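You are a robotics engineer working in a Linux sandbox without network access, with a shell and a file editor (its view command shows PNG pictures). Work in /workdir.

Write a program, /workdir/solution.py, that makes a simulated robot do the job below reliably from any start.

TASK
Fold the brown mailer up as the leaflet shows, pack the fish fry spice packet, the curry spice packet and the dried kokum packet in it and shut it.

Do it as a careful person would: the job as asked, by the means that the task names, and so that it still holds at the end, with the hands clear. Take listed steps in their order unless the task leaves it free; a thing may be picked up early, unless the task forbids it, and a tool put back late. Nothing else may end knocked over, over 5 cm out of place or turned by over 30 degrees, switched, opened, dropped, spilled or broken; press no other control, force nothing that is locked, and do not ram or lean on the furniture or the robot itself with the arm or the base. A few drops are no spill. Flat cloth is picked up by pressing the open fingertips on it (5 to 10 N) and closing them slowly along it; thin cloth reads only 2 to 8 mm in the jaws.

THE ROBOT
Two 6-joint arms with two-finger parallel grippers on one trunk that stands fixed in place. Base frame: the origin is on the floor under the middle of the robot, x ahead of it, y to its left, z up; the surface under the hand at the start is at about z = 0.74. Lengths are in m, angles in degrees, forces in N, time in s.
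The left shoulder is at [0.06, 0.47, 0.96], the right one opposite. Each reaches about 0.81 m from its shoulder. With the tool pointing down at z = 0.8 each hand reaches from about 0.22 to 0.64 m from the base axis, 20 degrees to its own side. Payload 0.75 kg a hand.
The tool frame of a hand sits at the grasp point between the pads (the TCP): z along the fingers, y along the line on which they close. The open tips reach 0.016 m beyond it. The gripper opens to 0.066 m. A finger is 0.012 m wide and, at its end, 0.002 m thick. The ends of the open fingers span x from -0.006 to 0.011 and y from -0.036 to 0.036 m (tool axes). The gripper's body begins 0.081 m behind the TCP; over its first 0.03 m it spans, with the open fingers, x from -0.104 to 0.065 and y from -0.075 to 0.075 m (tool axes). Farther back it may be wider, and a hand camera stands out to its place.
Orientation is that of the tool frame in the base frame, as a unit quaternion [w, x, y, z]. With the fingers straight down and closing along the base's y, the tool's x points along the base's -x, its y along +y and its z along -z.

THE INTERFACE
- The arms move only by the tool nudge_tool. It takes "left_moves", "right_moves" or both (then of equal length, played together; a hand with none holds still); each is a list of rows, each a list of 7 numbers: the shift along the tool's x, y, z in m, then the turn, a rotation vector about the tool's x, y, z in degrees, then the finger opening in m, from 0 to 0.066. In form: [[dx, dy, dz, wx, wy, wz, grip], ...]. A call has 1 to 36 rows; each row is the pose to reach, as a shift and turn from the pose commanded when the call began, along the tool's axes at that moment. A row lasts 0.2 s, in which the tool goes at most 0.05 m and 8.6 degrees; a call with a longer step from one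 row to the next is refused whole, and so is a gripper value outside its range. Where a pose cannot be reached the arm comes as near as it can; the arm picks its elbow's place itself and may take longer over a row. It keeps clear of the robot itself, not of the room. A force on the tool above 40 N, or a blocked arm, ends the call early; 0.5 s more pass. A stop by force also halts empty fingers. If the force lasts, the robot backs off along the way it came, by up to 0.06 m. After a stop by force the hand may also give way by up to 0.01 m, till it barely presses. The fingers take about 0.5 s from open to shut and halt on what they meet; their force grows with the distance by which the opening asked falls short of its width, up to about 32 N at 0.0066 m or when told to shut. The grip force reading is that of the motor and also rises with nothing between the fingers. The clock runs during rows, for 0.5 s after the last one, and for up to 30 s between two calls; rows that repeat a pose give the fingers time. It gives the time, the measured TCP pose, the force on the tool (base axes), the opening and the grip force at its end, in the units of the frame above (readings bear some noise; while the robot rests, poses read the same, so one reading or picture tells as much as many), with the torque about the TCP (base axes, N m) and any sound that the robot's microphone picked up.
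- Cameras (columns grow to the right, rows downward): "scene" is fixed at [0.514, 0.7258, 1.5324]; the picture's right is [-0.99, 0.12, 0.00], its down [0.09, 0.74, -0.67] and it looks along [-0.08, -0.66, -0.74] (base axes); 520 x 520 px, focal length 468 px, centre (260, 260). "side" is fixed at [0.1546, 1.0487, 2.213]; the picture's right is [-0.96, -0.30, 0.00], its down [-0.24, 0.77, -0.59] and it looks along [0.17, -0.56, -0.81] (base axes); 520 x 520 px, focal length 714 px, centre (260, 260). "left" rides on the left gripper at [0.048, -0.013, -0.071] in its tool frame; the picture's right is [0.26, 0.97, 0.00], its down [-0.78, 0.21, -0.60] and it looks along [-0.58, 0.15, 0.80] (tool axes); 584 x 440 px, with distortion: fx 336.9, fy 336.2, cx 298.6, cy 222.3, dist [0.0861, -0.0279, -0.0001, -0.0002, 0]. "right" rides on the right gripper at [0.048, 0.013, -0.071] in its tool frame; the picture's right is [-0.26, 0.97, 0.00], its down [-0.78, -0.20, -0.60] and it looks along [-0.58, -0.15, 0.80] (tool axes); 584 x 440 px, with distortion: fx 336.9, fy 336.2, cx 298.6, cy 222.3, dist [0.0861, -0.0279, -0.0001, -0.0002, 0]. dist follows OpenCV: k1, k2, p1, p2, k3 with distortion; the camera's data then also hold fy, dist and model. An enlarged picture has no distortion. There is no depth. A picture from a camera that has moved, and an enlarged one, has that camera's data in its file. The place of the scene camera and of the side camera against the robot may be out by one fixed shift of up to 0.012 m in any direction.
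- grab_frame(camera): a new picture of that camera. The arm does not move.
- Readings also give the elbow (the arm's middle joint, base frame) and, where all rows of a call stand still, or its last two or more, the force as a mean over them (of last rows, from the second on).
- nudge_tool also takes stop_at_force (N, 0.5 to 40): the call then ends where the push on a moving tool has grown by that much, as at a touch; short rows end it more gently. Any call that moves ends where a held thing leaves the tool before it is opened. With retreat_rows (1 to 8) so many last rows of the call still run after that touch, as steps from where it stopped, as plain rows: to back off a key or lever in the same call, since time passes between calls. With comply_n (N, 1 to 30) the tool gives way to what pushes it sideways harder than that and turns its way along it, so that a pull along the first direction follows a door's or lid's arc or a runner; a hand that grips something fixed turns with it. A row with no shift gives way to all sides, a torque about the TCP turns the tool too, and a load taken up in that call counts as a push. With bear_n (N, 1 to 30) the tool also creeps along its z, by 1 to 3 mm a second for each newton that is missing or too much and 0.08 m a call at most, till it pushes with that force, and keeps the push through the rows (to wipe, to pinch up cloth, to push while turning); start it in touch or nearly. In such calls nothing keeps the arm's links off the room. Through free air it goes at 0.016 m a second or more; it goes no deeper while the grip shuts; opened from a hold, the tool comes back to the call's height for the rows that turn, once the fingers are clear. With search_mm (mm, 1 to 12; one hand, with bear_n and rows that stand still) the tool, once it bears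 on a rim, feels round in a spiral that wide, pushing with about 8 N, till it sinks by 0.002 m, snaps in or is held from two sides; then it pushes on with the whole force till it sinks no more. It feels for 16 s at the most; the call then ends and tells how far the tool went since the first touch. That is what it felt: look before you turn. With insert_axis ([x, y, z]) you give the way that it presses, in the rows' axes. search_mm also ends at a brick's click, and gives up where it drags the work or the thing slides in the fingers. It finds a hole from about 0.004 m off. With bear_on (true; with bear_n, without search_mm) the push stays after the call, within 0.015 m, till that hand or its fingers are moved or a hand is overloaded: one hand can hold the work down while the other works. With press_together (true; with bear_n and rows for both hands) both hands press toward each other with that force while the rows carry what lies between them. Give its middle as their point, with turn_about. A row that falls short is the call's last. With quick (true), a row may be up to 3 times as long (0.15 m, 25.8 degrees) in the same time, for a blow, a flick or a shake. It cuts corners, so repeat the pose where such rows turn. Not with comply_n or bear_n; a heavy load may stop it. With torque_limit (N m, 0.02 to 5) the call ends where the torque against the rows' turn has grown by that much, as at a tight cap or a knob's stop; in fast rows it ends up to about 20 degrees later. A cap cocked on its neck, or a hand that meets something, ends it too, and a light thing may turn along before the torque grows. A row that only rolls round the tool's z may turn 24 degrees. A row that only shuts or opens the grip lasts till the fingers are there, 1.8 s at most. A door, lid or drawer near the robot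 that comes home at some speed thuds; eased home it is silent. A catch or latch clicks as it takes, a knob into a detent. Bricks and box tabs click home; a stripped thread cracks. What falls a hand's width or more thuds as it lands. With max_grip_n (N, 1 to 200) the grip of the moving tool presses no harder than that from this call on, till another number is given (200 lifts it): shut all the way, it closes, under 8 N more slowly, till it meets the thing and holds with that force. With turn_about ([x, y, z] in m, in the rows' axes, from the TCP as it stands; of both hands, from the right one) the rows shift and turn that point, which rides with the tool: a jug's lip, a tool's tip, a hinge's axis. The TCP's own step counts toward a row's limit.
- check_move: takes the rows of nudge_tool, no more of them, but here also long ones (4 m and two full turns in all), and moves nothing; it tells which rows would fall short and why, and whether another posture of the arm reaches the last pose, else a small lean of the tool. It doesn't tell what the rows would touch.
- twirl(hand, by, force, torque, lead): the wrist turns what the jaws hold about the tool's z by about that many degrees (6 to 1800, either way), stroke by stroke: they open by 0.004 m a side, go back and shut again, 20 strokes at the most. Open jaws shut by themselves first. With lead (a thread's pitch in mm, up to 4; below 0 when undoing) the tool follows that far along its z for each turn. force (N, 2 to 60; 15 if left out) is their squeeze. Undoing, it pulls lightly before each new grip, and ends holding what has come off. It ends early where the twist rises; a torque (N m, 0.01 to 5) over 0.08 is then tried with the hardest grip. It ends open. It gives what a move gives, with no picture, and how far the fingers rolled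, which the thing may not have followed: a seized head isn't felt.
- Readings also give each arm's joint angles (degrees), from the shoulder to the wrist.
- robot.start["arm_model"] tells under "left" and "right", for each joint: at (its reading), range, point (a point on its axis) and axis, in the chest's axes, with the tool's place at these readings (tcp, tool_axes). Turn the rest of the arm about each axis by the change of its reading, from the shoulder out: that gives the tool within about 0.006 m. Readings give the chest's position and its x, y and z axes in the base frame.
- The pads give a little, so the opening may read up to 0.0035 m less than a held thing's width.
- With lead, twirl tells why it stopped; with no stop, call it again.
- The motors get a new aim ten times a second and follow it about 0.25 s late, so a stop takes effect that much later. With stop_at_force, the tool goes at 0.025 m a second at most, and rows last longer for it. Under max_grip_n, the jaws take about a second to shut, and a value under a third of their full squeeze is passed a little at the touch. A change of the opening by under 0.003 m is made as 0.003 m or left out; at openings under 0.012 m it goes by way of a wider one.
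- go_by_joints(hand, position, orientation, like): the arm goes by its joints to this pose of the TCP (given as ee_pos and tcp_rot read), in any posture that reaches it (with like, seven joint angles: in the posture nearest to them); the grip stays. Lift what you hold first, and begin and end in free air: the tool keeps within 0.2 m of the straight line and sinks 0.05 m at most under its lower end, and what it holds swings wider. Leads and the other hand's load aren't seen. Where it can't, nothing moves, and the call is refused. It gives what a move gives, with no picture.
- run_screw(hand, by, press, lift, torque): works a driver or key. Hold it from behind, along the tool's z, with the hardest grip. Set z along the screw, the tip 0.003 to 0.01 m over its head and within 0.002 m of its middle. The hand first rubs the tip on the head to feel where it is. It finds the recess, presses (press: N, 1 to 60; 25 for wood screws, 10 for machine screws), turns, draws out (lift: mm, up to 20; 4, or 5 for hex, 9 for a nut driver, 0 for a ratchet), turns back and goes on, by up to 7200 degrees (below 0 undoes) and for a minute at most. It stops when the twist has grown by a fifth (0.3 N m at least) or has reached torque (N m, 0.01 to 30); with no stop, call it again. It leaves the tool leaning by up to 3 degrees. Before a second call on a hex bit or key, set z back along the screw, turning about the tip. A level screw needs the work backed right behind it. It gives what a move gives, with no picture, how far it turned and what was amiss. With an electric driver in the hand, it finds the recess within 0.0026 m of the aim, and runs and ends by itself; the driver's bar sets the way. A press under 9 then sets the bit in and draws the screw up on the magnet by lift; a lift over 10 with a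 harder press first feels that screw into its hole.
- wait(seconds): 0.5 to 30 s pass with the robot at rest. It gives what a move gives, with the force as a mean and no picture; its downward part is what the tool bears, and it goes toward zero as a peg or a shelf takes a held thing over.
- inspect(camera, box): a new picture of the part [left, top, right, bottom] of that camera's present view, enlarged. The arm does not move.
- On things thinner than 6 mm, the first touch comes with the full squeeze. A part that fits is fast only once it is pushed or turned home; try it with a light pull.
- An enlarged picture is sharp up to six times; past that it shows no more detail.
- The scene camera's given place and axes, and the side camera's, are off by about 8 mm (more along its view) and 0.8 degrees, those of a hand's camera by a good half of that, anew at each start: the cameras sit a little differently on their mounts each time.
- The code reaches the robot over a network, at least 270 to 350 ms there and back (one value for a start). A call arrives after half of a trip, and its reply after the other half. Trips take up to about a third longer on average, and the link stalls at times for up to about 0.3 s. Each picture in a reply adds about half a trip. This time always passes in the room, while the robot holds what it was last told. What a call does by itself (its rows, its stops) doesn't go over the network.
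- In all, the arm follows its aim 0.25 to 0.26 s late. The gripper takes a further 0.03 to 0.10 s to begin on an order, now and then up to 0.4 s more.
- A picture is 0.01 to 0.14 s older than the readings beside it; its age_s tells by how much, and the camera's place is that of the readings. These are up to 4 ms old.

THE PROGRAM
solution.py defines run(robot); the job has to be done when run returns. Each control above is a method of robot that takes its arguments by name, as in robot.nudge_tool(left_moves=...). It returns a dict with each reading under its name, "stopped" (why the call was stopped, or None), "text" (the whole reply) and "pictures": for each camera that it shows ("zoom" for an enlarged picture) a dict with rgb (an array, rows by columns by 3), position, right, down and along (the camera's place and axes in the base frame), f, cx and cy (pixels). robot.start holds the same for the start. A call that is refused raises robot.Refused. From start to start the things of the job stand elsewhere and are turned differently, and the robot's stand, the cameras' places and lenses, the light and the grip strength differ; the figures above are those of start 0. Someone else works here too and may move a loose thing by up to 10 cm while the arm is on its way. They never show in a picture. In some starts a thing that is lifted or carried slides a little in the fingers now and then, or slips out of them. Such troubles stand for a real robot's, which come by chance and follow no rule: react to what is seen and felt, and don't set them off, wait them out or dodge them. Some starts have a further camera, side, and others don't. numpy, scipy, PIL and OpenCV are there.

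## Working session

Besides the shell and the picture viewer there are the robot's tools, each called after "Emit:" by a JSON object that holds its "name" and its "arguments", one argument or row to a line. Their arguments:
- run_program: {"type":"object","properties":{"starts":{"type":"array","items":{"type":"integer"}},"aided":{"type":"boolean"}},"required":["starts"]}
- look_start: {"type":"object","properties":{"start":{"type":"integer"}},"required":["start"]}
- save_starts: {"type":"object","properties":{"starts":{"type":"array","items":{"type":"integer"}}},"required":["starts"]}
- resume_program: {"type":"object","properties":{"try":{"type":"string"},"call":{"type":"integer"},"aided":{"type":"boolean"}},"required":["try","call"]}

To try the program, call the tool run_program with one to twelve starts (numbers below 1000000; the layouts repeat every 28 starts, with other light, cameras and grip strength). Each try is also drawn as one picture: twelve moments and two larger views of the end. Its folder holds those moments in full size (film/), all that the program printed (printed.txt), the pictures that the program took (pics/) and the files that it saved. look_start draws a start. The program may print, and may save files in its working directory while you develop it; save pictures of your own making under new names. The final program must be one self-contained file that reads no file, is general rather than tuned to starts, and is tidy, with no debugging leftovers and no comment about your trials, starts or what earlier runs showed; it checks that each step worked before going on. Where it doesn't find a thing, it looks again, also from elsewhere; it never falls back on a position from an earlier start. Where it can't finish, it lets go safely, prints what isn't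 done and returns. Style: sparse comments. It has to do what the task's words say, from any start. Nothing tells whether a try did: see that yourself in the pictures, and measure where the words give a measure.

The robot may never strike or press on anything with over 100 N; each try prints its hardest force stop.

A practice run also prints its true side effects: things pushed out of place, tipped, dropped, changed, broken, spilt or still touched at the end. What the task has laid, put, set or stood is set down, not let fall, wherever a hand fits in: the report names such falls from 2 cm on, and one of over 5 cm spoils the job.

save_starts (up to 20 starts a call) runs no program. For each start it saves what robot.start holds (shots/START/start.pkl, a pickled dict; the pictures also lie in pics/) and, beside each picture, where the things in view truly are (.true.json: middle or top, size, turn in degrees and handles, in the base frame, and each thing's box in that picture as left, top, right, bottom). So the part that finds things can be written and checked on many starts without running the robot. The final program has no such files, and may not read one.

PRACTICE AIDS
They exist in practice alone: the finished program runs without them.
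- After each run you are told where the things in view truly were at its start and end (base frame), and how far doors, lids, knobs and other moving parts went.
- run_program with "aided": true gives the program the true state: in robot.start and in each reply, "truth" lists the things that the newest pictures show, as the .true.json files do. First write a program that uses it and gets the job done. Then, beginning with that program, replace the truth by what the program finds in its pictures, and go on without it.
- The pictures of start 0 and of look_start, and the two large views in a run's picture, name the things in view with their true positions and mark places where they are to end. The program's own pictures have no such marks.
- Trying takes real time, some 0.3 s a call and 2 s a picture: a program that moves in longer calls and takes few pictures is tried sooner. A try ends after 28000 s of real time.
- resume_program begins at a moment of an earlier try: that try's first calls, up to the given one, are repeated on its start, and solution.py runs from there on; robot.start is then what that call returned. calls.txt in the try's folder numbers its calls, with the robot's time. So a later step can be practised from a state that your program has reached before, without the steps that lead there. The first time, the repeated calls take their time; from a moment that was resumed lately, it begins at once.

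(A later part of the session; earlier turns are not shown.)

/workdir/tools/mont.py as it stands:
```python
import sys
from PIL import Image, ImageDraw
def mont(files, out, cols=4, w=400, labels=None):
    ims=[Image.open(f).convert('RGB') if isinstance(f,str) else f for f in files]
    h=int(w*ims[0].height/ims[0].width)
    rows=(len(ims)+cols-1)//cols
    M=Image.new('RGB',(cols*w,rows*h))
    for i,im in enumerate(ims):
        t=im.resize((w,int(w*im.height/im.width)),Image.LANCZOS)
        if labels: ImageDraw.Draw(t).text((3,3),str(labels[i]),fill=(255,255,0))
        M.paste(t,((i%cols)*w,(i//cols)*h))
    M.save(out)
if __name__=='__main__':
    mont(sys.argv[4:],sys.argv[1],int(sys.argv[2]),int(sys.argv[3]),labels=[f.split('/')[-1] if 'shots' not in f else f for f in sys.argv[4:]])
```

```bash
cd /workdir && cat src/c_sight.py
```

```text
# ---------------------------------------------------------------- fitting shapes to pictures

class Picture:
    """A camera picture as brightness and warmth of colour, with the dark robot masked out."""

    def __init__(self, shot):
        self.rgb = shot['rgb']
        self.place = np.array(shot['position'], float)
        self.axes = np.column_stack([shot['right'], shot['down'], shot['along']])
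        self.focal = np.array([shot['f'], shot.get('fy', shot['f'])])
        self.centre = np.array([shot['cx'], shot['cy']]) - 0.5
        self.bend = shot.get('dist', (0, 0))[:2]
        self.logs = np.log(cv2.GaussianBlur(self.rgb.astype(np.float32), (0, 0), 0.7) + 4)
        self.light = self.logs.mean(2)
        self.warm = self.logs[..., 0] - self.logs[..., 2]
        dark = (self.light < np.percentile(self.light, 75) - 0.9).astype(np.uint8)
        dark = cv2.morphologyEx(dark, cv2.MORPH_OPEN, np.ones((7, 7)))
        self.free = 1 - cv2.dilate(dark, np.ones((9, 9))).astype(np.float32)

    def pixels(self, points):
        """Where points given in the camera's axes appear."""
        flat = points[..., :2] / np.maximum(points[..., 2:], 1e-3)
        square = np.minimum((flat ** 2).sum(-1, keepdims=True), 1.5)
        return flat * (1 + self.bend[0] * square + self.bend[1] * square ** 2) * self.focal + self.centre

    def hide(self, points):
        """Mask out a solid whose corners are given in the camera's axes."""
        hull = cv2.convexHull(self.pixels(points).round().astype(np.int32))
        cv2.fillConvexPoly(self.free, hull, 0)
        cv2.polylines(self.free, [hull], True, 0, 7)

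    def sample(self, layer, pixels):
        flat = pixels.reshape(len(pixels), -1, 2).astype(np.float32)
        values = cv2.remap(layer, flat[..., 0], flat[..., 1], cv2.INTER_LINEAR)
        return values.reshape(pixels.shape[:-1] + layer.shape[2:])

    def across(self, ends, normals, offsets, *layers):
        """Mean profiles of the layers across line pieces."""
        line = ends[:, :1] + (ends[:, 1:] - ends[:, :1]) * np.linspace(0, 1, 9)[:, None]
        grid = line[:, :, None] + (offsets[..., None] * normals[:, None])[:, None]
        return [self.sample(layer, grid).mean(1) for layer in layers]


def drop(profiles, width):
    """Height of a downward step at each place of the profiles."""
    return -2.5 * width * gaussian_filter1d(profiles, width, axis=1, order=1)


def dip(profiles, width):
    return 2.8 * width ** 2 * gaussian_filter1d(profiles, width, axis=1, order=2)


def peaks(scores, offsets, count=5):
    """Offsets and heights of each profile's highest peaks."""
    before, here, after = scores[:, :-2], scores[:, 1:-1], scores[:, 2:]
    heights = np.where((here > before) & (here >= after) & (before > 0) & (after > 0), here, 0)
    places = offsets[:, 1:-1] + (offsets[:, 1:2] - offsets[:, :1]) * (before - after) / np.minimum(
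        2 * (before - 2 * here + after), -1e-6)
    best = np.argsort(-heights, 1)[:, :count]
    return np.take_along_axis(places, best, 1), np.take_along_axis(heights, best, 1)


def associate(slopes, places, odds, noise, mean, cov, beam=60):
    """Kalman filter over the pieces that follows the likeliest choices among their peaks."""
    means, covs, scores = mean[None], cov[None], np.zeros(1)
    for i in np.argsort(-odds.max(1) ** 2 / (odds.sum(1) + 1)):
        gains = covs @ slopes[i]
        spread = (gains @ slopes[i] + noise[i] ** 2)[:, None]
        errors = places[i] - (means @ slopes[i])[:, None]
        options = np.log(odds[i] + 1e-9) - errors ** 2 / (2 * spread) - np.log(2 * np.pi * spread) / 2
        options = np.column_stack([options, np.full(len(means), MISSED)])
        settled = spread < 4 * noise[i] ** 2
        options[settled & (options < options.max(1, keepdims=True))] = -np.inf
        options += scores[:, None]
        best = np.argsort(-options.ravel())[:beam]
        parent, choice = np.divmod(best[options.ravel()[best] > options.max() - 25], options.shape[1])
        step = gains[parent] / spread[parent] * (choice < odds.shape[1])[:, None]
        means = means[parent] + step * errors[parent, choice % odds.shape[1]][:, None]
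        covs = covs[parent] - step[:, :, None] * gains[parent][:, None]
        scores = options[parent, choice]
    return means[0], covs[0], scores[0]


MISSED = -0.7


def fit(picture, shape, mean, cov, limit=60, rounds=3):
    """Improve an estimate so that the shape's lines lie on those of the picture.

    shape(x) picks line pieces and returns a function that gives their ends in the camera's axes,
    a point on the inner side of each, and a function that rates profiles across them.
    """
    x, result = mean, (mean, cov, 0.0)
    for turn in range(rounds):
        ends_at, inner, rate = shape(x)
        points = ends_at(x)
        ends = picture.pixels(points)
        middle, run = ends.mean(1), ends[:, 1] - ends[:, 0]
        length = np.linalg.norm(run, axis=1)
        normals = run[:, ::-1] * [1, -1] / (length[:, None] + 1e-9)
        normals *= np.where(((picture.pixels(inner) - middle) * normals).sum(1) > 0, -1, 1)[:, None]
        slopes = np.column_stack([((picture.pixels(ends_at(x + 1e-5 * e)).mean(1) - middle) * normals).sum(1) / 1e-5
                                  for e in np.eye(len(x))])
        doubt = np.sqrt(((slopes @ cov) * slopes).sum(1))
        reach = np.clip(3 * doubt, 5, limit) if turn < rounds - 1 else np.full(len(doubt), 5)
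        spacing = np.clip(0.0008 * picture.focal[0] / np.maximum(points[:, :, 2].mean(1), 0.02), 1, 2.5)
        offsets = spacing[:, None] * np.arange(-reach.max() - 6, reach.max() + 7)
        scores, worth, noise = rate(ends, normals, offsets)
        scores = scores * (np.abs(offsets) < (reach + 3 * spacing)[:, None])
        places, heights = peaks(scores, offsets)
        odds = worth[:, None] * np.minimum(heights, 1.3) ** 2 * np.minimum(length / 15, 1)[:, None]
        use = (points[:, :, 2].min(1) > 0.03) & (length > 4) & (odds.max(1) > 0.5)
        if not use.any():
            break
        step, after, score = associate(slopes[use], places[use], odds[use], (noise * spacing)[use], mean - x, cov)
        picture.shown = ends, normals, use, places, odds, slopes @ step  #dev
        x = x + step
        result = x, after, score
    return result


def cut_lines():
    """Short pieces of the blank's edges and creases: panel, both ends, outward direction, is a crease."""
    pieces = []
    for index, (name, (_, _, _, outline)) in enumerate(PANELS.items()):
        corners = np.array(outline)
        hinges = [(np.array(point), np.array(axis)) for other, (parent, point, axis, _) in PANELS.items()
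                  if parent and name in (other, parent)]
        for a, b in zip(corners, np.roll(corners, -1, 0)):
            length = np.linalg.norm(b - a)
            way = (b - a) / length
            out = way[::-1] * [1, -1]
            out *= np.sign(out @ (a - corners.mean(0)))
            crease = [i for i, (point, axis) in enumerate(hinges) if abs(axis @ out) < 1e-6 and abs((a - point) @ out) < 1e-3]
            if length < 0.018 or crease and (name == 'base' or crease[0] > 0):
                continue
            cuts = np.linspace(0.003, length - 0.003, max(1, round(length / 0.024)) + 1)
            pieces += [(index, [a + way * s, a + way * t], out, bool(crease)) for s, t in zip(cuts, cuts[1:])]
    base = list(PANELS).index('base')
    pieces += [(base, [(-0.009, y), (0.009, y)], (0, np.sign(y)), True) for y in (SLOT, -SLOT)]
    panel, ends, out, crease = map(np.array, zip(*pieces))
    return panel, np.pad(ends, ((0, 0), (0, 0), (0, 1))), np.pad(out, ((0, 0), (0, 1))), crease


SLOT = 0.0972
LINES = cut_lines()


def depths(rays, axes, shifts):
    """How far along the rays, in their own lengths, each panel is met."""
    result = np.full((len(PANELS), len(rays)), np.inf)
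    for i, (_, _, _, outline) in enumerate(PANELS.values()):
        t = (shifts[i] @ axes[i][:, 2]) / (rays @ axes[i][:, 2] + 1e-12)
        local = ((rays * t[:, None] - shifts[i]) @ axes[i])[:, None, :2] - outline
        sides = np.roll(outline, -1, 0) - np.array(outline)
        turns = np.sign(sides[:, 0] * local[..., 1] - sides[:, 1] * local[..., 0])
        inside = (np.abs(turns.sum(1)) == len(outline)) & (t > 0)
        result[i, inside] = t[inside]
    return result


def mailer_shape(picture, placed, angles):
    """The mailer's visible lines; placed(x) gives each panel's axes and shift in the camera's axes."""
    def shape(x):
        panel, ends, out, crease = LINES
        bend = np.clip(np.r_[0, angles(x)][panel], -100, 100) * crease
        axes, shifts = placed(x)
        middle = np.einsum('nij,nj->ni', axes[panel], ends.mean(1)) + shifts[panel]
        outward = np.einsum('nij,nj->ni', axes[panel], out)
        facing = -np.sign((axes[panel][:, :, 2] * middle).sum(1))
        rim = ((outward * middle).sum(1) < 0) & ~crease
        mitre = UP - out * np.tan(np.radians(bend / 2))[:, None]
        ends = ends + (np.where(rim, -facing, facing)[:, None] * HALF * mitre)[:, None]
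        distance = np.linalg.norm(middle, axis=1)
        seen = depths(middle, axes, shifts).min(0) > 1 - 0.005 / distance
        backed = np.isfinite(depths(middle + outward * 0.004, axes, shifts).min(0))[seen]
        panel, ends, crease, bent = panel[seen], ends[seen], crease[seen], np.abs(bend[seen, None]) > 20

        def ends_at(y):
            axes, shifts = placed(y)
            return np.einsum('nij,nkj->nki', axes[panel], ends) + shifts[panel][:, None]

        def rate(pixels, normals, offsets):
            light, warm, free = picture.across(pixels, normals, offsets, picture.light, picture.warm, picture.free)
            outline = drop(warm, 1.6) / 0.18
            line = dip(light, 1.8) / np.where(crease, 0.06, 0.15)[:, None]
            step = np.abs(drop(light, 1.2)) / 0.2
            scores = np.where(crease[:, None], np.where(bent, 0.5 * line + 1.5 * step, line),
                              np.where(backed[:, None], np.maximum(line, step), outline))
            scores = scores * (minimum_filter1d(free, 5, axis=1) > 0.8)
            return scores, np.where(crease | backed, 15, 40), np.where(backed & ~crease, 1.3, 0.9)

        return ends_at, (middle - outward * 0.004)[seen], rate
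    return shape


def finger_edge(side, front, outer, back):
    """Point on one of an open finger's four long edges, so far back from its tip, in the tool's axes."""
    return [0.0075 + 0.215 * back if front else -0.002 - 0.346 * back,
            side * (0.0357 + 0.4 * back if outer else 0.033 + 0.092 * back), 0.016 - back]


def finger_shape(picture, seen):
    """The outline of the open fingers; seen(x, points) takes points from the tool's axes to the camera's."""
    ends = []
    for side in (1, -1):
        ends += [[finger_edge(side, edge, edge, back + step) for step in (0.001, 0.008)]
                 for edge in (True, False) for back in (0, 0.008, 0.016, 0.024)]
        ends += [[(x + step, side * 0.033, 0.016) for step in (0, 0.0038)] for x in (-0.001, 0.0028)]
    ends = np.array(ends)
    back = 0.02 - ends[:, :, 2].mean(1)
    inner = np.column_stack([np.full(len(ends), 0.003), np.sign(ends[:, 0, 1]) * (0.034 + 0.2 * back), 0.016 - back])

    def rate(pixels, normals, offsets):
        light, = picture.across(pixels, normals, offsets, picture.light)
        within = ((pixels > 3) & (pixels < np.array(picture.light.shape[::-1]) - 4)).all((1, 2))
        return -drop(light, 1.0) / 0.7 * within[:, None], np.full(len(light), 60), np.full(len(light), 0.8)

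    return lambda x: (lambda y: seen(y, ends), seen(x, inner), rate)


def find_blank(picture, place, axes):
    """The place and turn at which the flat blank's outline best matches a picture."""
    cell, first = 0.004, np.array([-0.2, -0.5])
    grid = np.stack(np.meshgrid(*(a + cell * np.arange(330) for a in first), [TABLE], indexing='ij'), -1)[:, :, 0]
    local = (grid - place) @ axes
    pixels = picture.pixels(local)
    warm = cv2.GaussianBlur(picture.sample(picture.warm, pixels), (0, 0), 1.5)
    free = cv2.erode(picture.sample(picture.free, pixels), np.ones((5, 5))) * (local[..., 2] > 0.1)
    slope = np.stack(np.gradient(warm), -1)
    slope *= (free / np.maximum(np.linalg.norm(slope, axis=-1), 0.025))[..., None]
    slope = cv2.GaussianBlur(slope, (0, 0), 1)
    _, ends, out, crease = LINES
    flat = [np.array(a) for a in zip(*frames({}).values())]
    bare = ~crease & np.isinf(depths(ends.mean(1) + out * 0.004 - UP, flat[0], flat[1] - UP).min(0))
    best = (-np.inf, None)
    for yaw in range(-75, 76, 3):
        scores = np.zeros((170, 170))
        for point, normal in zip(ends.mean(1)[bare] @ rot_z(yaw).T, out[bare] @ rot_z(yaw).T):
            i, j = 80 + np.round(point[:2] / cell).astype(int)
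            scores -= slope[i:i + 170, j:j + 170] @ normal[:2]
        if scores.max() > best[0]:
            best = (scores.max(), [*(first + cell * (80 + np.array(np.unravel_index(scores.argmax(), scores.shape)))), yaw])
    return best[1]


class Scene:
    """One joint estimate of the arms' and cameras' errors, the mailer's place and its creases' angles."""

    CREASES = list(PANELS)[1:]
    ARM = [0.4, 0.4, 0.5, 2.5, 2.5, 2.5] + [0.0025] * 3 + [0.005] * 3 + [0.005] * 3
    JITTER = [0.0008] * 3 + [0.003] * 3
    POSE = slice(30, 33)

    def __init__(self, rig):
        self.rig = rig
        self.cov = np.diag(self.ARM * 2 + [1, 1, 90] + [0.2] * len(self.CREASES)) ** 2
        self.x = np.zeros(len(self.cov))
        self.mounted = set()

    @property
    def pose(self):
        return self.x[self.POSE].copy()

    @property
    def angles(self):
        return dict(zip(self.CREASES, self.x[33:]))

    def assume(self, index, value, doubt):
        self.x[index] = value
        self.cov[index] = self.cov[:, index] = 0
        self.cov[index, index] = doubt ** 2

    def expect(self, doubt, **angles):
        for name, angle in angles.items():
            self.assume(33 + self.CREASES.index(name), angle, doubt)

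    def expect_pose(self, pose=None, shift=0.006, turn=2.5):
        for i, (value, doubt) in enumerate(zip(self.pose if pose is None else pose, (shift, shift, turn))):
            self.assume(30 + i, value, doubt)

    def camera(self, arm, picture):
        """Functions of the estimate: the camera's place and axes in the tool's frame and in the room."""
        p, axes = arm.reading()
        place, turned = axes.T @ (picture.place - p), axes.T @ picture.axes
        first = 0 if arm.side > 0 else 15

        def on_tool(x):
            return place + x[first + 9:first + 12], rot(x[first + 12:first + 15]) @ turned

        def in_room(x):
            (p, axes), (c, view) = arm.read(x[first:first + 9]), on_tool(x)
            jitter = np.r_[x[len(self.x):], np.zeros(6)]
            return p + axes @ c + jitter[:3], rot(jitter[3:6]) @ axes @ view

        return on_tool, in_room

    def snap(self, arm):
        """Take a picture with the fingers open; the first ones also show how the camera sits on the hand."""
        picture = Picture(self.rig.robot.grab_frame(camera=arm.name)['pictures'][arm.name])
        on_tool, in_room = self.camera(arm, picture)

        def seen(x, points):
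            place, axes = on_tool(x)
            return (points - place) @ axes

        if arm not in self.mounted:
            x, cov, score = fit(picture, finger_shape(picture, seen), self.x, self.cov)
            note(f'fingers {score:.0f}')  #dev
            if score > 25:
                self.x, self.cov = x, cov
                self.mounted.add(arm)
        for side in (1, -1):
            picture.hide(seen(self.x, np.array([finger_edge(side, front, outer, back) for front in (True, False)
                                                for outer in (True, False) for back in (0, 0.055)])))
        return picture, in_room

    def loosen(self):
        """Allow for the mailer having shifted and its raised panels having settled."""
        raised = [on(self.angles, name, *np.mean(PANELS[name][3], 0))[2] > 0.004 for name in self.CREASES]
        self.cov += np.diag(np.r_[np.zeros(30), 0.003, 0.003, 1, 3 * np.array(raised)]) ** 2

    def look(self, arm, search=False, needed=15, **guesses):
        """Fit the mailer to a new picture from this hand, and tell whether it was made out.

        Guesses give for some creases a row of angles to start from; the best fit counts.
        """
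        picture, in_room = self.snap(arm)
        if search:
            self.expect_pose(find_blank(picture, *in_room(self.x)), 0.03, 4)

        def placed(x):
            place, axes = in_room(x)
            turn, origin = rot_z(x[32]), np.array([x[30], x[31], TABLE])
            turns, shifts = map(np.array, zip(*frames(dict(zip(self.CREASES, x[33:]))).values()))
            return axes.T @ turn @ turns, (shifts @ turn.T + origin - place) @ axes

        n, fits = len(self.x), []
        BEFORE.append(dict(x=self.x.copy(), cov=self.cov.copy(), shot=len(SHOTS) - 1, guesses=guesses))  #dev
        for angles in zip(*guesses.values()) if guesses else [()]:
            self.expect(9, **dict(zip(guesses, angles)))
            fits.append(fit(picture, mailer_shape(picture, placed, lambda x: x[33:n]), np.r_[self.x, np.zeros(6)],
                            block_diag(self.cov, np.diag(self.JITTER) ** 2), 25 if search else 60))
            fits[-1] += (getattr(picture, 'shown', None),)  #dev
        self.scores = [round(f[2]) for f in fits]  #dev
        x, cov, score = max(fits, key=lambda result: result[2])[:3]
        self.picture, self.score, picture.shown = picture, score, max(fits, key=lambda result: result[2])[3]  #dev
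        if score >= needed:
            self.x, self.cov = x[:n], cov[:n, :n]
            self.rig.left.error, self.rig.right.error = x[:9], x[15:24]
        self.report(arm)  #dev
        return score >= needed
```

```bash
cd /workdir && cat src/x_exp.py src/z_dev.py mk.sh nt lg tools/dry.py tools/ov.py tools/sv.py; ls runs; nproc
```

```text
def pry2(self, arm, name, edge, heading, length, angles, roll=-90, first=10, force=7, down=3, tilt=8, gap=.005, rebase=0, fine=0):
    lean, finger = (heading, tilt, roll), -np.sign(roll)
    inward = rot_z(heading)[:, 0]
    edge = np.array([*edge, 0])
    at = lambda back, up: self.at(arm, edge - inward * back + UP * up, lean, OPEN, finger)
    arm.go(at(.02, .02)) if np.linalg.norm(arm.aim[0]-self.place(edge))<.08 else (arm.travel(at(.02, .07)), arm.go(at(.02, .02)))
    arm.go(at(gap + .005, .006), step=.008)
    arm.go(at(gap, 0), push=-UP * down, step=.003)
    for _ in range(2):
        low = arm.aim[0][2] - arm.read()[0][2]
        if low > .001: arm.go(arm.shifted(-UP * low), push=-UP * down)
    way = self.towards(arm, inward)
    tipz = lambda: (arm.read()[0] + arm.read()[1] @ (TIP + [0, finger * .033, 0]))
    t0 = tipz(); rel = lambda: ((rot_z(-self.scene.pose[2] - heading) @ (tipz() - t0)) * 1e3).round(1)
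    short = max(0, (arm.aim[0] - arm.read()[0]) @ way)
    arm.go(arm.shifted(way * gap), push=way * first - UP * down, step=.003, dwell=.4)
    r1 = rel(), arm.force().round()
    p, axes, _ = arm.aim
    if rebase: p = arm.read()[0]; arm.aim = (p, axes, OPEN)
    start, rows, R = arm.sent, [], []
    for a in np.radians(angles):
        rows += arm.rows([(p + length * (way * (1 - np.cos(a)) + UP * np.sin(a)), axes, OPEN)], push=force * (way * np.cos(a) - UP * np.sin(a)))
        if fine: self.rig.play({arm: (start, rows)}); start, rows = arm.sent, []; R.append((rel(), T[name]['now']))
    if rows: self.rig.play({arm: (start, rows)})
    note(name, first, force, down, tilt, rebase, 'short %.0f' % (short * 1e3), *r1, '->', rel(), T[name]['now'], '|', tbox(), *[f'{a}{b}' for a, b in R])
    arm.go(arm.shifted(-way * 0.004), arm.shifted(-way * 0.02 + UP * 0.005))
    self.scene.x[30:33] = self.gauge + [*tframe()[0][:2], tframe()[1]]


def exp(self):
    arm = self.left
    self.hold(self.right, (0.025, 0.088, 0.003), (-88, 45, 0))
    self.look(arm, (-0.06, 0.03, 0), -60, 40, 0.26)
    self.gauge = self.scene.pose - [*tframe()[0][:2], tframe()[1]]
    for k in (dict(fine=1), dict(), dict(force=10), dict(first=7, force=7), dict(tilt=0), dict(down=1.5)):
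        pry2(self, arm, 'front', (-0.125, -0.035), 0, 0.0735, (0, 4, 9), roll=-90, **k)
    arm.go(arm.shifted(UP * .1))
    for k in (dict(fine=1), dict(), dict(force=5, first=8), dict(down=1.5, first=7)):
        pry2(self, arm, 'lin', (-0.026, 0.2555), -90, 0.0757, (0, 6, 14), **k)


Job.STAGES += (exp,)
import pickle, sys, traceback, base64
np.set_printoptions(precision=4,suppress=True,linewidth=200)
LOG=open('log.txt','w'); NOTE=open('notes.txt','w'); SHOTS=[]; CALLS=[]; T={}; SEEN=[]; BEFORE=[]; CHECK={}
SHORT={'front wall':'front','back wall':'back','lid':'lid','tuck flap':'tuck'}
for _s in('left','right'): SHORT.update({f'{_s} {a}':_s[0]+b for a,b in(('front ear','fe'),('back ear','be'),('outer wall','out'),('wall top','top'),('inner wall','in'),('lid wing','wing'))})
KNOWN={'stopped','text','clock','chest position','chest axes','pictures','truth','stops so far'}
def say(*a): print(*a,file=LOG,flush=True)
def note(*a): say('##',*a); print(*a,file=NOTE,flush=True)
def absorb(r):
    if r.get('truth'): SEEN[:]=[]
    for t in r.get('truth') or []:
        n=t['name'].replace('brown mailer ',''); n=SHORT.get(n,n); T[n]=t; SEEN.append(n)
def tangles(): return ' '.join('%s=%.0f'%(n,T[n]['now']) for n in sorted(SEEN) if abs(T[n].get('now',0))>1.5)
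def tframe():
    m=T['brown mailer']; return np.array([*m['centre'][:2],TABLE]),(m['yaw']+90+90)%180-90
def tbox(): return '%.0f %.0f %.0f %.0f/%.0f'%(*(np.array(T['brown mailer']['centre'])-[0,0,.7415])*1e3,tframe()[1],T['brown mailer'].get('tilt',0)) if 'brown mailer' in SEEN else ''
class Spy:
    def __init__(s,robot): s.r=robot; s.start=robot.start; s.Refused=robot.Refused; s.last=robot.start; absorb(robot.start)
    def __getattr__(s,name):
        def call(**k):
            r=getattr(s.r,name)(**k); absorb(r); d={a:b for a,b in r.items() if a not in('pictures','text')}; d['call']=(name,k); CALLS.append(d)
            if 'left_ee_pos' in r: s.last=d
            for p in r.get('pictures',{}).values(): SHOTS.append(dict(cam=k.get('camera'),box=k.get('box'),pic=p,r={a:b for a,b in s.last.items() if a!='pictures'},n=len(CALLS),T={n:T[n] for n in SEEN}))
            return r
        return call
def _log(s,arms):
    r=s.state
    for a in arms: say(len(CALLS),'%.0fs'%r['clock'],a.name[0],(a.read()[0]*1e3).round().astype(int),((a.read()[0]-a.aim[0])*1e3).round().astype(int),'F',a.force().round().astype(int),'w%.1f'%(a.width()*1e3),r['stopped'] or '',*[f'{k}: {v}' for k,v in r.items() if k not in KNOWN and not k.startswith(('left','right'))],'|',tbox(),tangles())
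Rig.log=_log
def _mark(s,tag,cam=None):
    if cam: s.rig.robot.grab_frame(camera=cam)
    note(len(CALLS),tag,'|',tbox(),tangles())
Job.mark=_mark
def _report(s,arm):
    d=(s.pose-[*tframe()[0][:2],tframe()[1]])*[1e3,1e3,1] if 'brown mailer' in SEEN else s.pose*[1e3,1e3,1]; sd=np.sqrt(np.diag(s.cov))[33:]
    A=[f"{n}={a:.0f}"+(f"({T[n]['now']:.0f})" if n in SEEN else '')+('?'*int(e>3)) for (n,a),e in zip(s.angles.items(),sd) if abs(a)>2.5 or n in SEEN and abs(T[n]['now'])>2.5]
    note(len(CALLS),'look',arm.name[0],'/'.join(map(str,s.scores)),'%.0f %.0f %.1f'%tuple(d),*A)
Scene.report=_report
def zoom(job,cam='side',size=.22):
    P=job.pics; cam=cam if cam in P else 'scene'; c=P[cam]; d=job.place([0,0,.06])-c['position']; z=d@c['along']; u=c['f']*(d@c['right'])/z+c['cx']; v=c['f']*(d@c['down'])/z+c['cy']; w=min(250,c['f']*size/z)
    u=np.clip(u,w,520-w); v=np.clip(v,w,520-w); job.rig.robot.inspect(camera=cam,box=[int(u-w),int(v-w),int(u+w),int(v+w)])
def _plain(o): return {k:v for k,v in vars(o).items() if k not in('rig','scene','left','right','picture','mounted','robot')}
def checkpoint(j,name):
    st={k:v for k,v in j.rig.state.items() if k not in('pictures','text','truth','arm_model')}
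    CHECK[name]=pickle.dumps(dict(n=len(CALLS),job=_plain(j),scene=_plain(j.scene),left=_plain(j.left),right=_plain(j.right),state=st,mounted=[a.name for a in j.scene.mounted]))
    pickle.dump(CHECK,open('check.pkl','wb')); note(len(CALLS),'%.0fs'%st['clock'],'>>',name)
def run(robot):
    try:
        spy=Spy(robot); stages=[f for f in Job.STAGES]; names=[f.__name__ for f in stages]; first=0
        if RESUME:
            c=pickle.loads(base64.b64decode(RESUME[1])); spy.start=spy.last=c['state']; j=Job(spy); first=names.index(RESUME[0]); CALLS.extend([None]*c['n'])
            for o,k in((j,'job'),(j.scene,'scene'),(j.left,'left'),(j.right,'right')): vars(o).update(c[k])
            j.scene.mounted={getattr(j,h) for h in c['mounted']}
        else: j=Job(spy); j.pics={k:{a:b for a,b in p.items() if a!='rgb'} for k,p in robot.start['pictures'].items()}
        for f in stages[first:]:
            checkpoint(j,f.__name__)
            if f.__name__==STOP: break
            f(j)
        else: checkpoint(j,'end')
    except Exception as e:
        note('FAILED',repr(e)[:200],[(f.name,f.lineno) for f in traceback.extract_tb(e.__traceback__)][1:]); print('FAILED',repr(e)[:100])
    finally: pickle.dump(SHOTS,open('shots.pkl','wb')); pickle.dump(CALLS,open('log.pkl','wb')); pickle.dump(BEFORE,open('before.pkl','wb'))
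#!/usr/bin/env python3
# ./mk.sh [stop=STAGE] [from=RUNPREFIX:CHECKPOINT[:STAGE]]
import sys,glob,pickle,base64,ast
o=dict(a.split('=') for a in sys.argv[1:]); s=''.join(open(f).read() for f in sorted(glob.glob('/workdir/src/*.py'))); R=None
if 'from' in o:
    r,c,*st=o['from'].split(':'); d=sorted(glob.glob(f'/workdir/runs/{r}*'))[-1]; b=pickle.load(open(d+'/check.pkl','rb'))[c]; R=((st or [c])[0],base64.b64encode(b).decode()); print('resume',d.split('/')[-1],'call',pickle.loads(b)['n'])
s+=f'STOP={o.get("stop")!r}\nRESUME={R!r}\n'; ast.parse(s); open('/workdir/solution.py','w').write(s)
#!/bin/bash
for d in $(ls -d /workdir/runs/${1}* | tail -${2:-1}); do echo "== $(basename $d)"; sed 's/  */ /g; s/\[ /[/g; s/ \]/]/g; s/\b0\./\./g' $d/notes.txt | cut -c1-260; done
#!/bin/bash
d=$(ls -d /workdir/runs/* | tail -1); [ -n "$2" ] && d=$(ls -d /workdir/runs/$2* | tail -1)
tail -n +${1:-1} $d/log.txt | sed 's/  */ /g; s/\[ /[/g; s/ \]/]/g; s/\b0\./\./g' | cut -c1-300
import sys,pickle,json,glob,os,numpy as np
sys.path.insert(0,'/workdir/tools')
from b import *
class Fake:
    class Refused(Exception): pass
    def __init__(s,n):
        s.start=pickle.load(open(f'/workdir/shots/{n}/start.pkl','rb'))
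        s.T={t['name']:t for f in glob.glob(f'/workdir/shots/{n}/pics/*.true.json') for t in json.load(open(f))['things']}
        s.c={h:(np.array(s.start[h+'_ee_pos']),quatR(s.start[h+'_tcp_rot'])) for h in SIDE}; s.w={h:.066 for h in SIDE}; s.n=0; s.t=0; s.job=None
    def rep(s):
        r=dict(s.start); s.n+=1; r['stopped']=None; r['clock']=s.t
        for h in SIDE:
            a=getattr(s.job,h); p,R,w=a.aim; x,y,z,k=Rot.from_matrix(R).as_quat()
            r[h+'_ee_pos']=list(p); r[h+'_tcp_rot']=[k,x,y,z]; r[h+'_width']=max(w,.002); r[h+'_joint angles']=list(np.insert(a.q,2,0))
        return r
    def nudge_tool(s,left_moves=None,right_moves=None,**k):
        m=left_moves or right_moves; s.t+=len(m)*.2+.85; assert len(m)<=36
        return s.rep()
    def go_by_joints(s,hand,**k):
        s.t+=2; a=getattr(s.job,hand); a.aim=(*a.links(a.q)[:2],a.aim[2]); return s.rep()
    def wait(s,seconds): s.t+=seconds; return s.rep()
    def grab_frame(s,camera): s.t+=.5; return {'pictures':{camera:s.start['pictures'][camera]}}
    def inspect(s,camera,box): return s.grab_frame(camera)
def dry(n,hook=None):
    os.makedirs('/tmp/dry',exist_ok=True); os.chdir('/tmp/dry'); f=Fake(n); G={}
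    exec(compile(open('/workdir/solution.py').read(),'solution.py','exec'),G); G['RESUME']=None
    init=G['Job'].__init__
    def i2(s,r): init(s,r); f.job=s
    G['Job'].__init__=i2
    def look(s,arm,search=False,**k):
        f.t+=.8
        if search and not hasattr(f,'found'): f.found=1; m=f.T['brown mailer']; s.expect_pose((*m['centre'][:2],(m['yaw']+180)%180-90))
        s.cov*=1e-4
        for a,v in k.items():
            if a in s.CREASES: s.expect(1,**{a:v[-1]})
        return True
    G['Scene'].look=look; G['print']=lambda *a,**k:print(*a,**k) if 'file' in k else None
    if hook: hook(G,f)
    G['run'](f); t=open('notes.txt').read()
    L=[l.strip() for l in open('log.txt') if l.startswith('LEAN')]
    return f,(t[t.find('FAILED'):].strip() if 'FAILED' in t else '')+(f' {len(L)}x '+max(L,key=lambda l:float(l.split()[2])) if L else '')
if __name__=='__main__':
    K=set()
    for n in (range(28) if sys.argv[1]=='all' else map(int,sys.argv[1:])):
        f,e=dry(n)
        k=e[e.find("[('"):][:60] if 'FAILED' in e else e[4:16]
        if e and k not in K or sys.argv[1]!='all' or n==0: K.add(k); print(n,f.n,'calls %.0f s'%f.t,e)
# ov.py RUN i j ... : overlay of looks (index into before.pkl, negative from the end) refitted with the present code
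exec(open('/workdir/tools/v.py').read())
def relook(tag,i,edit=None):
    d=sorted(glob.glob(f'/workdir/runs/{tag}*'))[-1]; S=pickle.load(open(d+'/shots.pkl','rb')); B=pickle.load(open(d+'/before.pkl','rb'))[i]; s=S[B['shot']]
    rp=Replay(s['r']); rp.shot=s['pic']; rig=Rig(rp); sc=Scene(rig); sc.x,sc.cov=B['x'].copy(),B['cov'].copy(); sc.mounted={rig.left,rig.right}
    if edit: edit(sc)
    sc.look(getattr(rig,s['cam']),**B.get('guesses',{})); return sc,s
if __name__=='__main__':
    ims=[]
    for i in sys.argv[2:]:
        sc,s=relook(sys.argv[1],int(i)); ims.append(draw(sc.picture)); print(s['n'],round(sc.score),sc.pose,{k:round(v) for k,v in sc.angles.items() if abs(v)>2})
    mont(ims,'/workdir/view/m1.png',min(2,len(ims)),760,sys.argv[2:])
import pickle,sys,glob; sys.path.insert(0,'/workdir/tools')
from mont import mont
from PIL import Image
d=sorted(glob.glob('/workdir/runs/*'))[-1] if sys.argv[1]=='l' else glob.glob('/workdir/runs/%03d_*'%int(sys.argv[1]))[0]
S=pickle.load(open(d+'/shots.pkl','rb'))
cols=int(sys.argv[2]); w=int(sys.argv[3])
if len(sys.argv)>4: S=eval(sys.argv[4])
ims=[]
for s in S:
    im=Image.fromarray(s['pic']['rgb']); k=min(584/im.width,500/im.height); im=im.resize((int(im.width*k),int(im.height*k))); B=Image.new('RGB',(584,500)); B.paste(im); ims.append(B)
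mont(ims,'/workdir/view/m1.png',cols,w,[f"{s.get('n','')} {s['cam']}" for s in S])
003_start10
004_start11
005_start11
006_start11
007_start11
007_start3
008_start11
009_start11
010_start11
011_start11
012_start11
013_start11
014_start11
015_start11
016_start11
017_start12
017_start3
018_start12
018_start3
019_start12
019_start3
020_start12
020_start3
021_start3
022_start12
022_start23
023_start23
023_start4
024_start23
2
```

```bash
cd /workdir && cat tools/model.py tools/v.py; ls start0/pics view old | head -80
```

```text
import sys; sys.path.insert(0,'/workdir/tools')
from b import *
from PIL import Image, ImageDraw
def _panels():
    P={'base':(None,None,None,[(-.0515,-.103),(.0515,-.103),(.0515,.103),(-.0515,.103)])}
    rect=lambda x0,x1,y0,y1:[(x0,y0),(x1,y0),(x1,y1),(x0,y1)]
    P['front']=('base',(-.0515,0),(0,1),rect(-.125,-.0515,-.1,.1))
    P['back']=('base',(.0515,0),(0,-1),rect(.0515,.125,-.1,.1))
    P['lid']=('back',(.125,0),(0,-1),rect(.125,.224,-.0924,.0924))
    P['tuck']=('lid',(.224,0),(0,-1),[(.224,-.088),(.272,-.088),(.286,-.082),(.292,-.068),(.292,.068),(.286,.082),(.272,.088),(.224,.088)])
    for n,s in (('l',1),('r',-1)):
        m=lambda Q,k=1:[(k*x,s*y) for x,y in Q]
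        ear=[(.0545,.1),(.1225,.1),(.1225,.12),(.105,.148),(.0545,.148)]
        P[n+'fe']=('front',(0,s*.1),(s,0),m(ear,-1)); P[n+'be']=('back',(0,s*.1),(s,0),m(ear))
        P[n+'out']=('base',(0,s*.1032),(s,0),m(rect(-.053,.053,.1032,.1763)))
        P[n+'top']=(n+'out',(0,s*.1763),(s,0),m(rect(-.049,.049,.1763,.1833)))
        P[n+'in']=(n+'top',(0,s*.1833),(s,0),m([(-.049,.1833),(.049,.1833),(.0465,.2555),(-.0465,.2555)]))
        P[n+'wing']=('lid',(0,s*.0924),(s,0),m([(.127,.0924),(.217,.0924),(.194,.156),(.17,.155),(.143,.126)]))
    return P
PANELS=_panels()
def frames(A):
    F={}
    for n,(par,piv,ax,poly) in PANELS.items():
        if par is None: F[n]=(np.eye(3),np.array([0,0,.0015])); continue
        R,t=F[par]; Q=Rv(np.radians(A.get(n,0))*np.array([*ax,0.])); p=np.array([*piv,0.])
        F[n]=(R@Q,t+R@(p-Q@p))
    return F
def _hp(poly):
    V=np.array(poly); E=np.roll(V,-1,0)-V; N=np.c_[E[:,1],-E[:,0]]; N/=np.linalg.norm(N,axis=1)[:,None]
    if (N@(V.mean(0))-(N*V).sum(1)).max()>0: N=-N
    return N,(N*V).sum(1)
HP={n:_hp(p[3]) for n,p in PANELS.items()}
def pdist(X,F,n):
    R,t=F[n]; L=(X-t)@R; N,c=HP[n]; d=(L[...,:2]@N.T-c).max(-1); z=np.abs(L[...,2])-.0015
    return np.where((d<0)&(z<0),np.maximum(d,z),np.hypot(np.maximum(d,0),np.maximum(z,0)))
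def _box(x,y,z,h):
    ax=[np.linspace(a,b,int(np.ceil((b-a)/h))+1) for a,b in(x,y,z)]; G=np.stack(np.meshgrid(*ax,indexing='ij'),-1).reshape(-1,3)
    on=sum((G[:,i]==ax[i][0])|(G[:,i]==ax[i][-1]) for i in range(3))
    return G[on>=2]
def cloud(w,hand='left',h=.005):
    P=[];S=[]
    for s in np.arange(0,.0971,h*.8):
        x0,x1=-.006-.316*min(s,.076),.006+.276*min(s,.076); y0,y1=w/2+.052*s,w/2+.002+.36*min(s,.065)
        for k in(1,-1):
            for x in(x0,(x0+x1)/2,x1):
                for y in(y0,y1): P.append([x,k*y,.016-s]); S.append(s)
    cy=-.013*SIDE[hand]
    B=np.vstack([_box((-.025,.025),(-.075,.075),(-.107,-.081),h),_box((-.04,.03),(-.035,.035),(-.14,-.107),h*1.5),_box((-.108,-.06),(-.022,.022),(-.14,-.09),h),_box((-.06,-.03),(-.022,.022),(-.14,-.11),h*1.5),_box((.04,.065),(cy-.018,cy+.018),(-.097,-.071),h),_box((-.03,.03),(-.035,.035),(-.225,-.14),h*2)])
    return np.vstack([P,B]),np.r_[S,np.full(len(B),.1)]
def clear(p,R,w,A,hand='left',skip=.012,only=None):
    C,S=cloud(w,hand); X=p+C@R.T; F=frames(A); X=X[S>=skip]
    d={n:pdist(X,F,n).min() for n in PANELS}; d['table']=X[:,2].min()
    return d
def show(scenes,out='/workdir/view/m1.png',views=((0,0),(90,0),(0,90)),px=220,k=520,c=(0,0,.1)):
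    im=Image.new('RGB',(px*len(scenes),px*len(views)),'white'); D=ImageDraw.Draw(im)
    for i,(A,hands,*lab) in enumerate(scenes):
        F=frames(A)
        for j,(az,el) in enumerate(views):
            V=Rz(az)@Ry(el); f=lambda X:[(i*px+px/2-k*q[1],j*px+px/2-k*q[2]) for q in (np.atleast_2d(X)-c)@V]
            for n,pp in PANELS.items():
                R,t=F[n]; Q=f(np.c_[pp[3],np.zeros(len(pp[3]))]@R.T+t); D.line(Q+Q[:1],fill=(160,90,0))
            for p,R,w,h in hands:
                for u,v in f(p+cloud(w,h)[0]@R.T): D.point((u,v),fill=(0,0,200) if h=='left' else (0,120,0))
        if lab: D.text((i*px+3,3),str(lab[0]),fill='black')
    im.save(out)
def plan(way,hand,c,yaw,azs=range(-180,180,15),tilts=range(0,71,10),rolls=range(-180,180,45),cap=.02,lam=.00004,ign=()):
    """way: (tip point in box frame, tip offset y, opening, angles, ignored panels)"""
    G=[(a,t,r) for a in azs for t in tilts for r in rolls if t>0 or a==list(azs)[0] or (a-list(azs)[0])<45]
    Rs=np.array([tool(*g) for g in G]); M=Rz(yaw); cost=[]; Q=[]; info=[]
    for P,y,w,A,ig in way:
        C,S=cloud(w,hand,.008); keep=S>=.008; sl=np.arange(.002,.05,.002); C=np.vstack([C[keep]-[0,y,.016],np.outer(sl,[0,0,-1])]); S=np.r_[S[keep],sl]; F=frames(A)
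        q=[ik(hand,np.array(c)+M@(np.array(P)-R@[0,y,.016]),M@R) for R in Rs]; ok=np.array([x is not None and 12<x[4]<115 and abs(x[5])<160 and abs(x[3])<160 and x[2]>20 for x in q])
        X=(np.array(P)+np.einsum('gij,nj->gni',Rs[ok],C)).astype('f4'); allow=np.clip(S/.1,.05,1)
        d=X[...,2]/allow; W=X@M.T+c
        d=np.minimum(d,np.maximum(W[...,0]-.18,W[...,2]-.83)/allow)
        d=np.minimum(d,(.62+.4*X[...,2]-W[...,0])/allow)
        for n in PANELS:
            d=np.minimum(d,pdist(X,F,n)/allow+(S<.09)*(n in ig))
        cl=np.full(len(G),-9.); cl[ok]=d.min(1); info.append(cl)
        cost.append(np.where(ok,np.maximum(cap-cl,0)**2/cap,9)); Q.append(np.array([x if x is not None else np.zeros(6) for x in q]))
    acc=cost[0]; back=[]
    for i in range(1,len(way)):
        T=lam*np.sqrt(((Q[i][:,None]-Q[i-1][None])**2).sum(-1)); tot=acc[None]+T+T*T/.004; back.append(tot.argmin(1)); acc=tot.min(1)+cost[i]
    j=acc.argmin(); path=[j]
    for b in back[::-1]: j=b[j]; path.append(j)
    path=path[::-1]
    for i,j in enumerate(path): print(np.array(way[i][0]).round(3),G[j],'clr %.0f best %.0f'%(info[i][j]*1e3,info[i].max()*1e3),Q[i][j].round(0))
    return [G[j] for j in path]
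def on(A,n,x,y,z=0):
    R,t=frames(A)[n]; return R@[x,y,z]+t
import sys,pickle,glob,time,json; sys.path.insert(0,'/workdir/tools')
for f in sorted(glob.glob('/workdir/src/[a-x]*.py')): exec(compile(open(f).read(),f,'exec'))
from PIL import Image
from mont import mont
np.set_printoptions(precision=4,suppress=True,linewidth=200)
def shots(tag): return pickle.load(open(sorted(glob.glob(f'/workdir/runs/{tag}*'))[-1]+'/shots.pkl','rb'))
def draw(pic,k=2):
    im=cv2.resize(pic.rgb,None,fx=k,fy=k); ends,nr,use,pl,odds,pred=pic.shown
    for e,n,u,p,o,d in zip(ends,nr,use,pl,odds,pred):
        if np.abs(e).max()>2000: continue
        hit=u and (np.abs(p-d)<2.5)[o>1].any(); a,b=((e+n*d+.5)*k).astype(int)
        cv2.line(im,tuple(a),tuple(b),(0,255,0) if hit else (255,0,0) if u else (0,80,255),1)
    return Image.fromarray(im)
def truth(n):
    return {t['name']:t for f in glob.glob(f'/workdir/shots/{n}/pics/*.true.json') for t in json.load(open(f))['things']}
BEFORE=[]; SHOTS=[]
def note(*a): pass
Scene.report=lambda s,a:None
class Replay:
    def __init__(s,state): s.start=state; s.shot=None
    def grab_frame(s,camera): return {'pictures':{camera:s.shot}}
old:
base0.py
base1.py
e1.py
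e2.py
e3.py
kin0.py
mot.py

start0/pics:
000_left.json
000_left.png
000_right.json
000_right.png
000_scene.json
000_scene.png
000_side.json
000_side.png

view:
m1.png
m2.png
```

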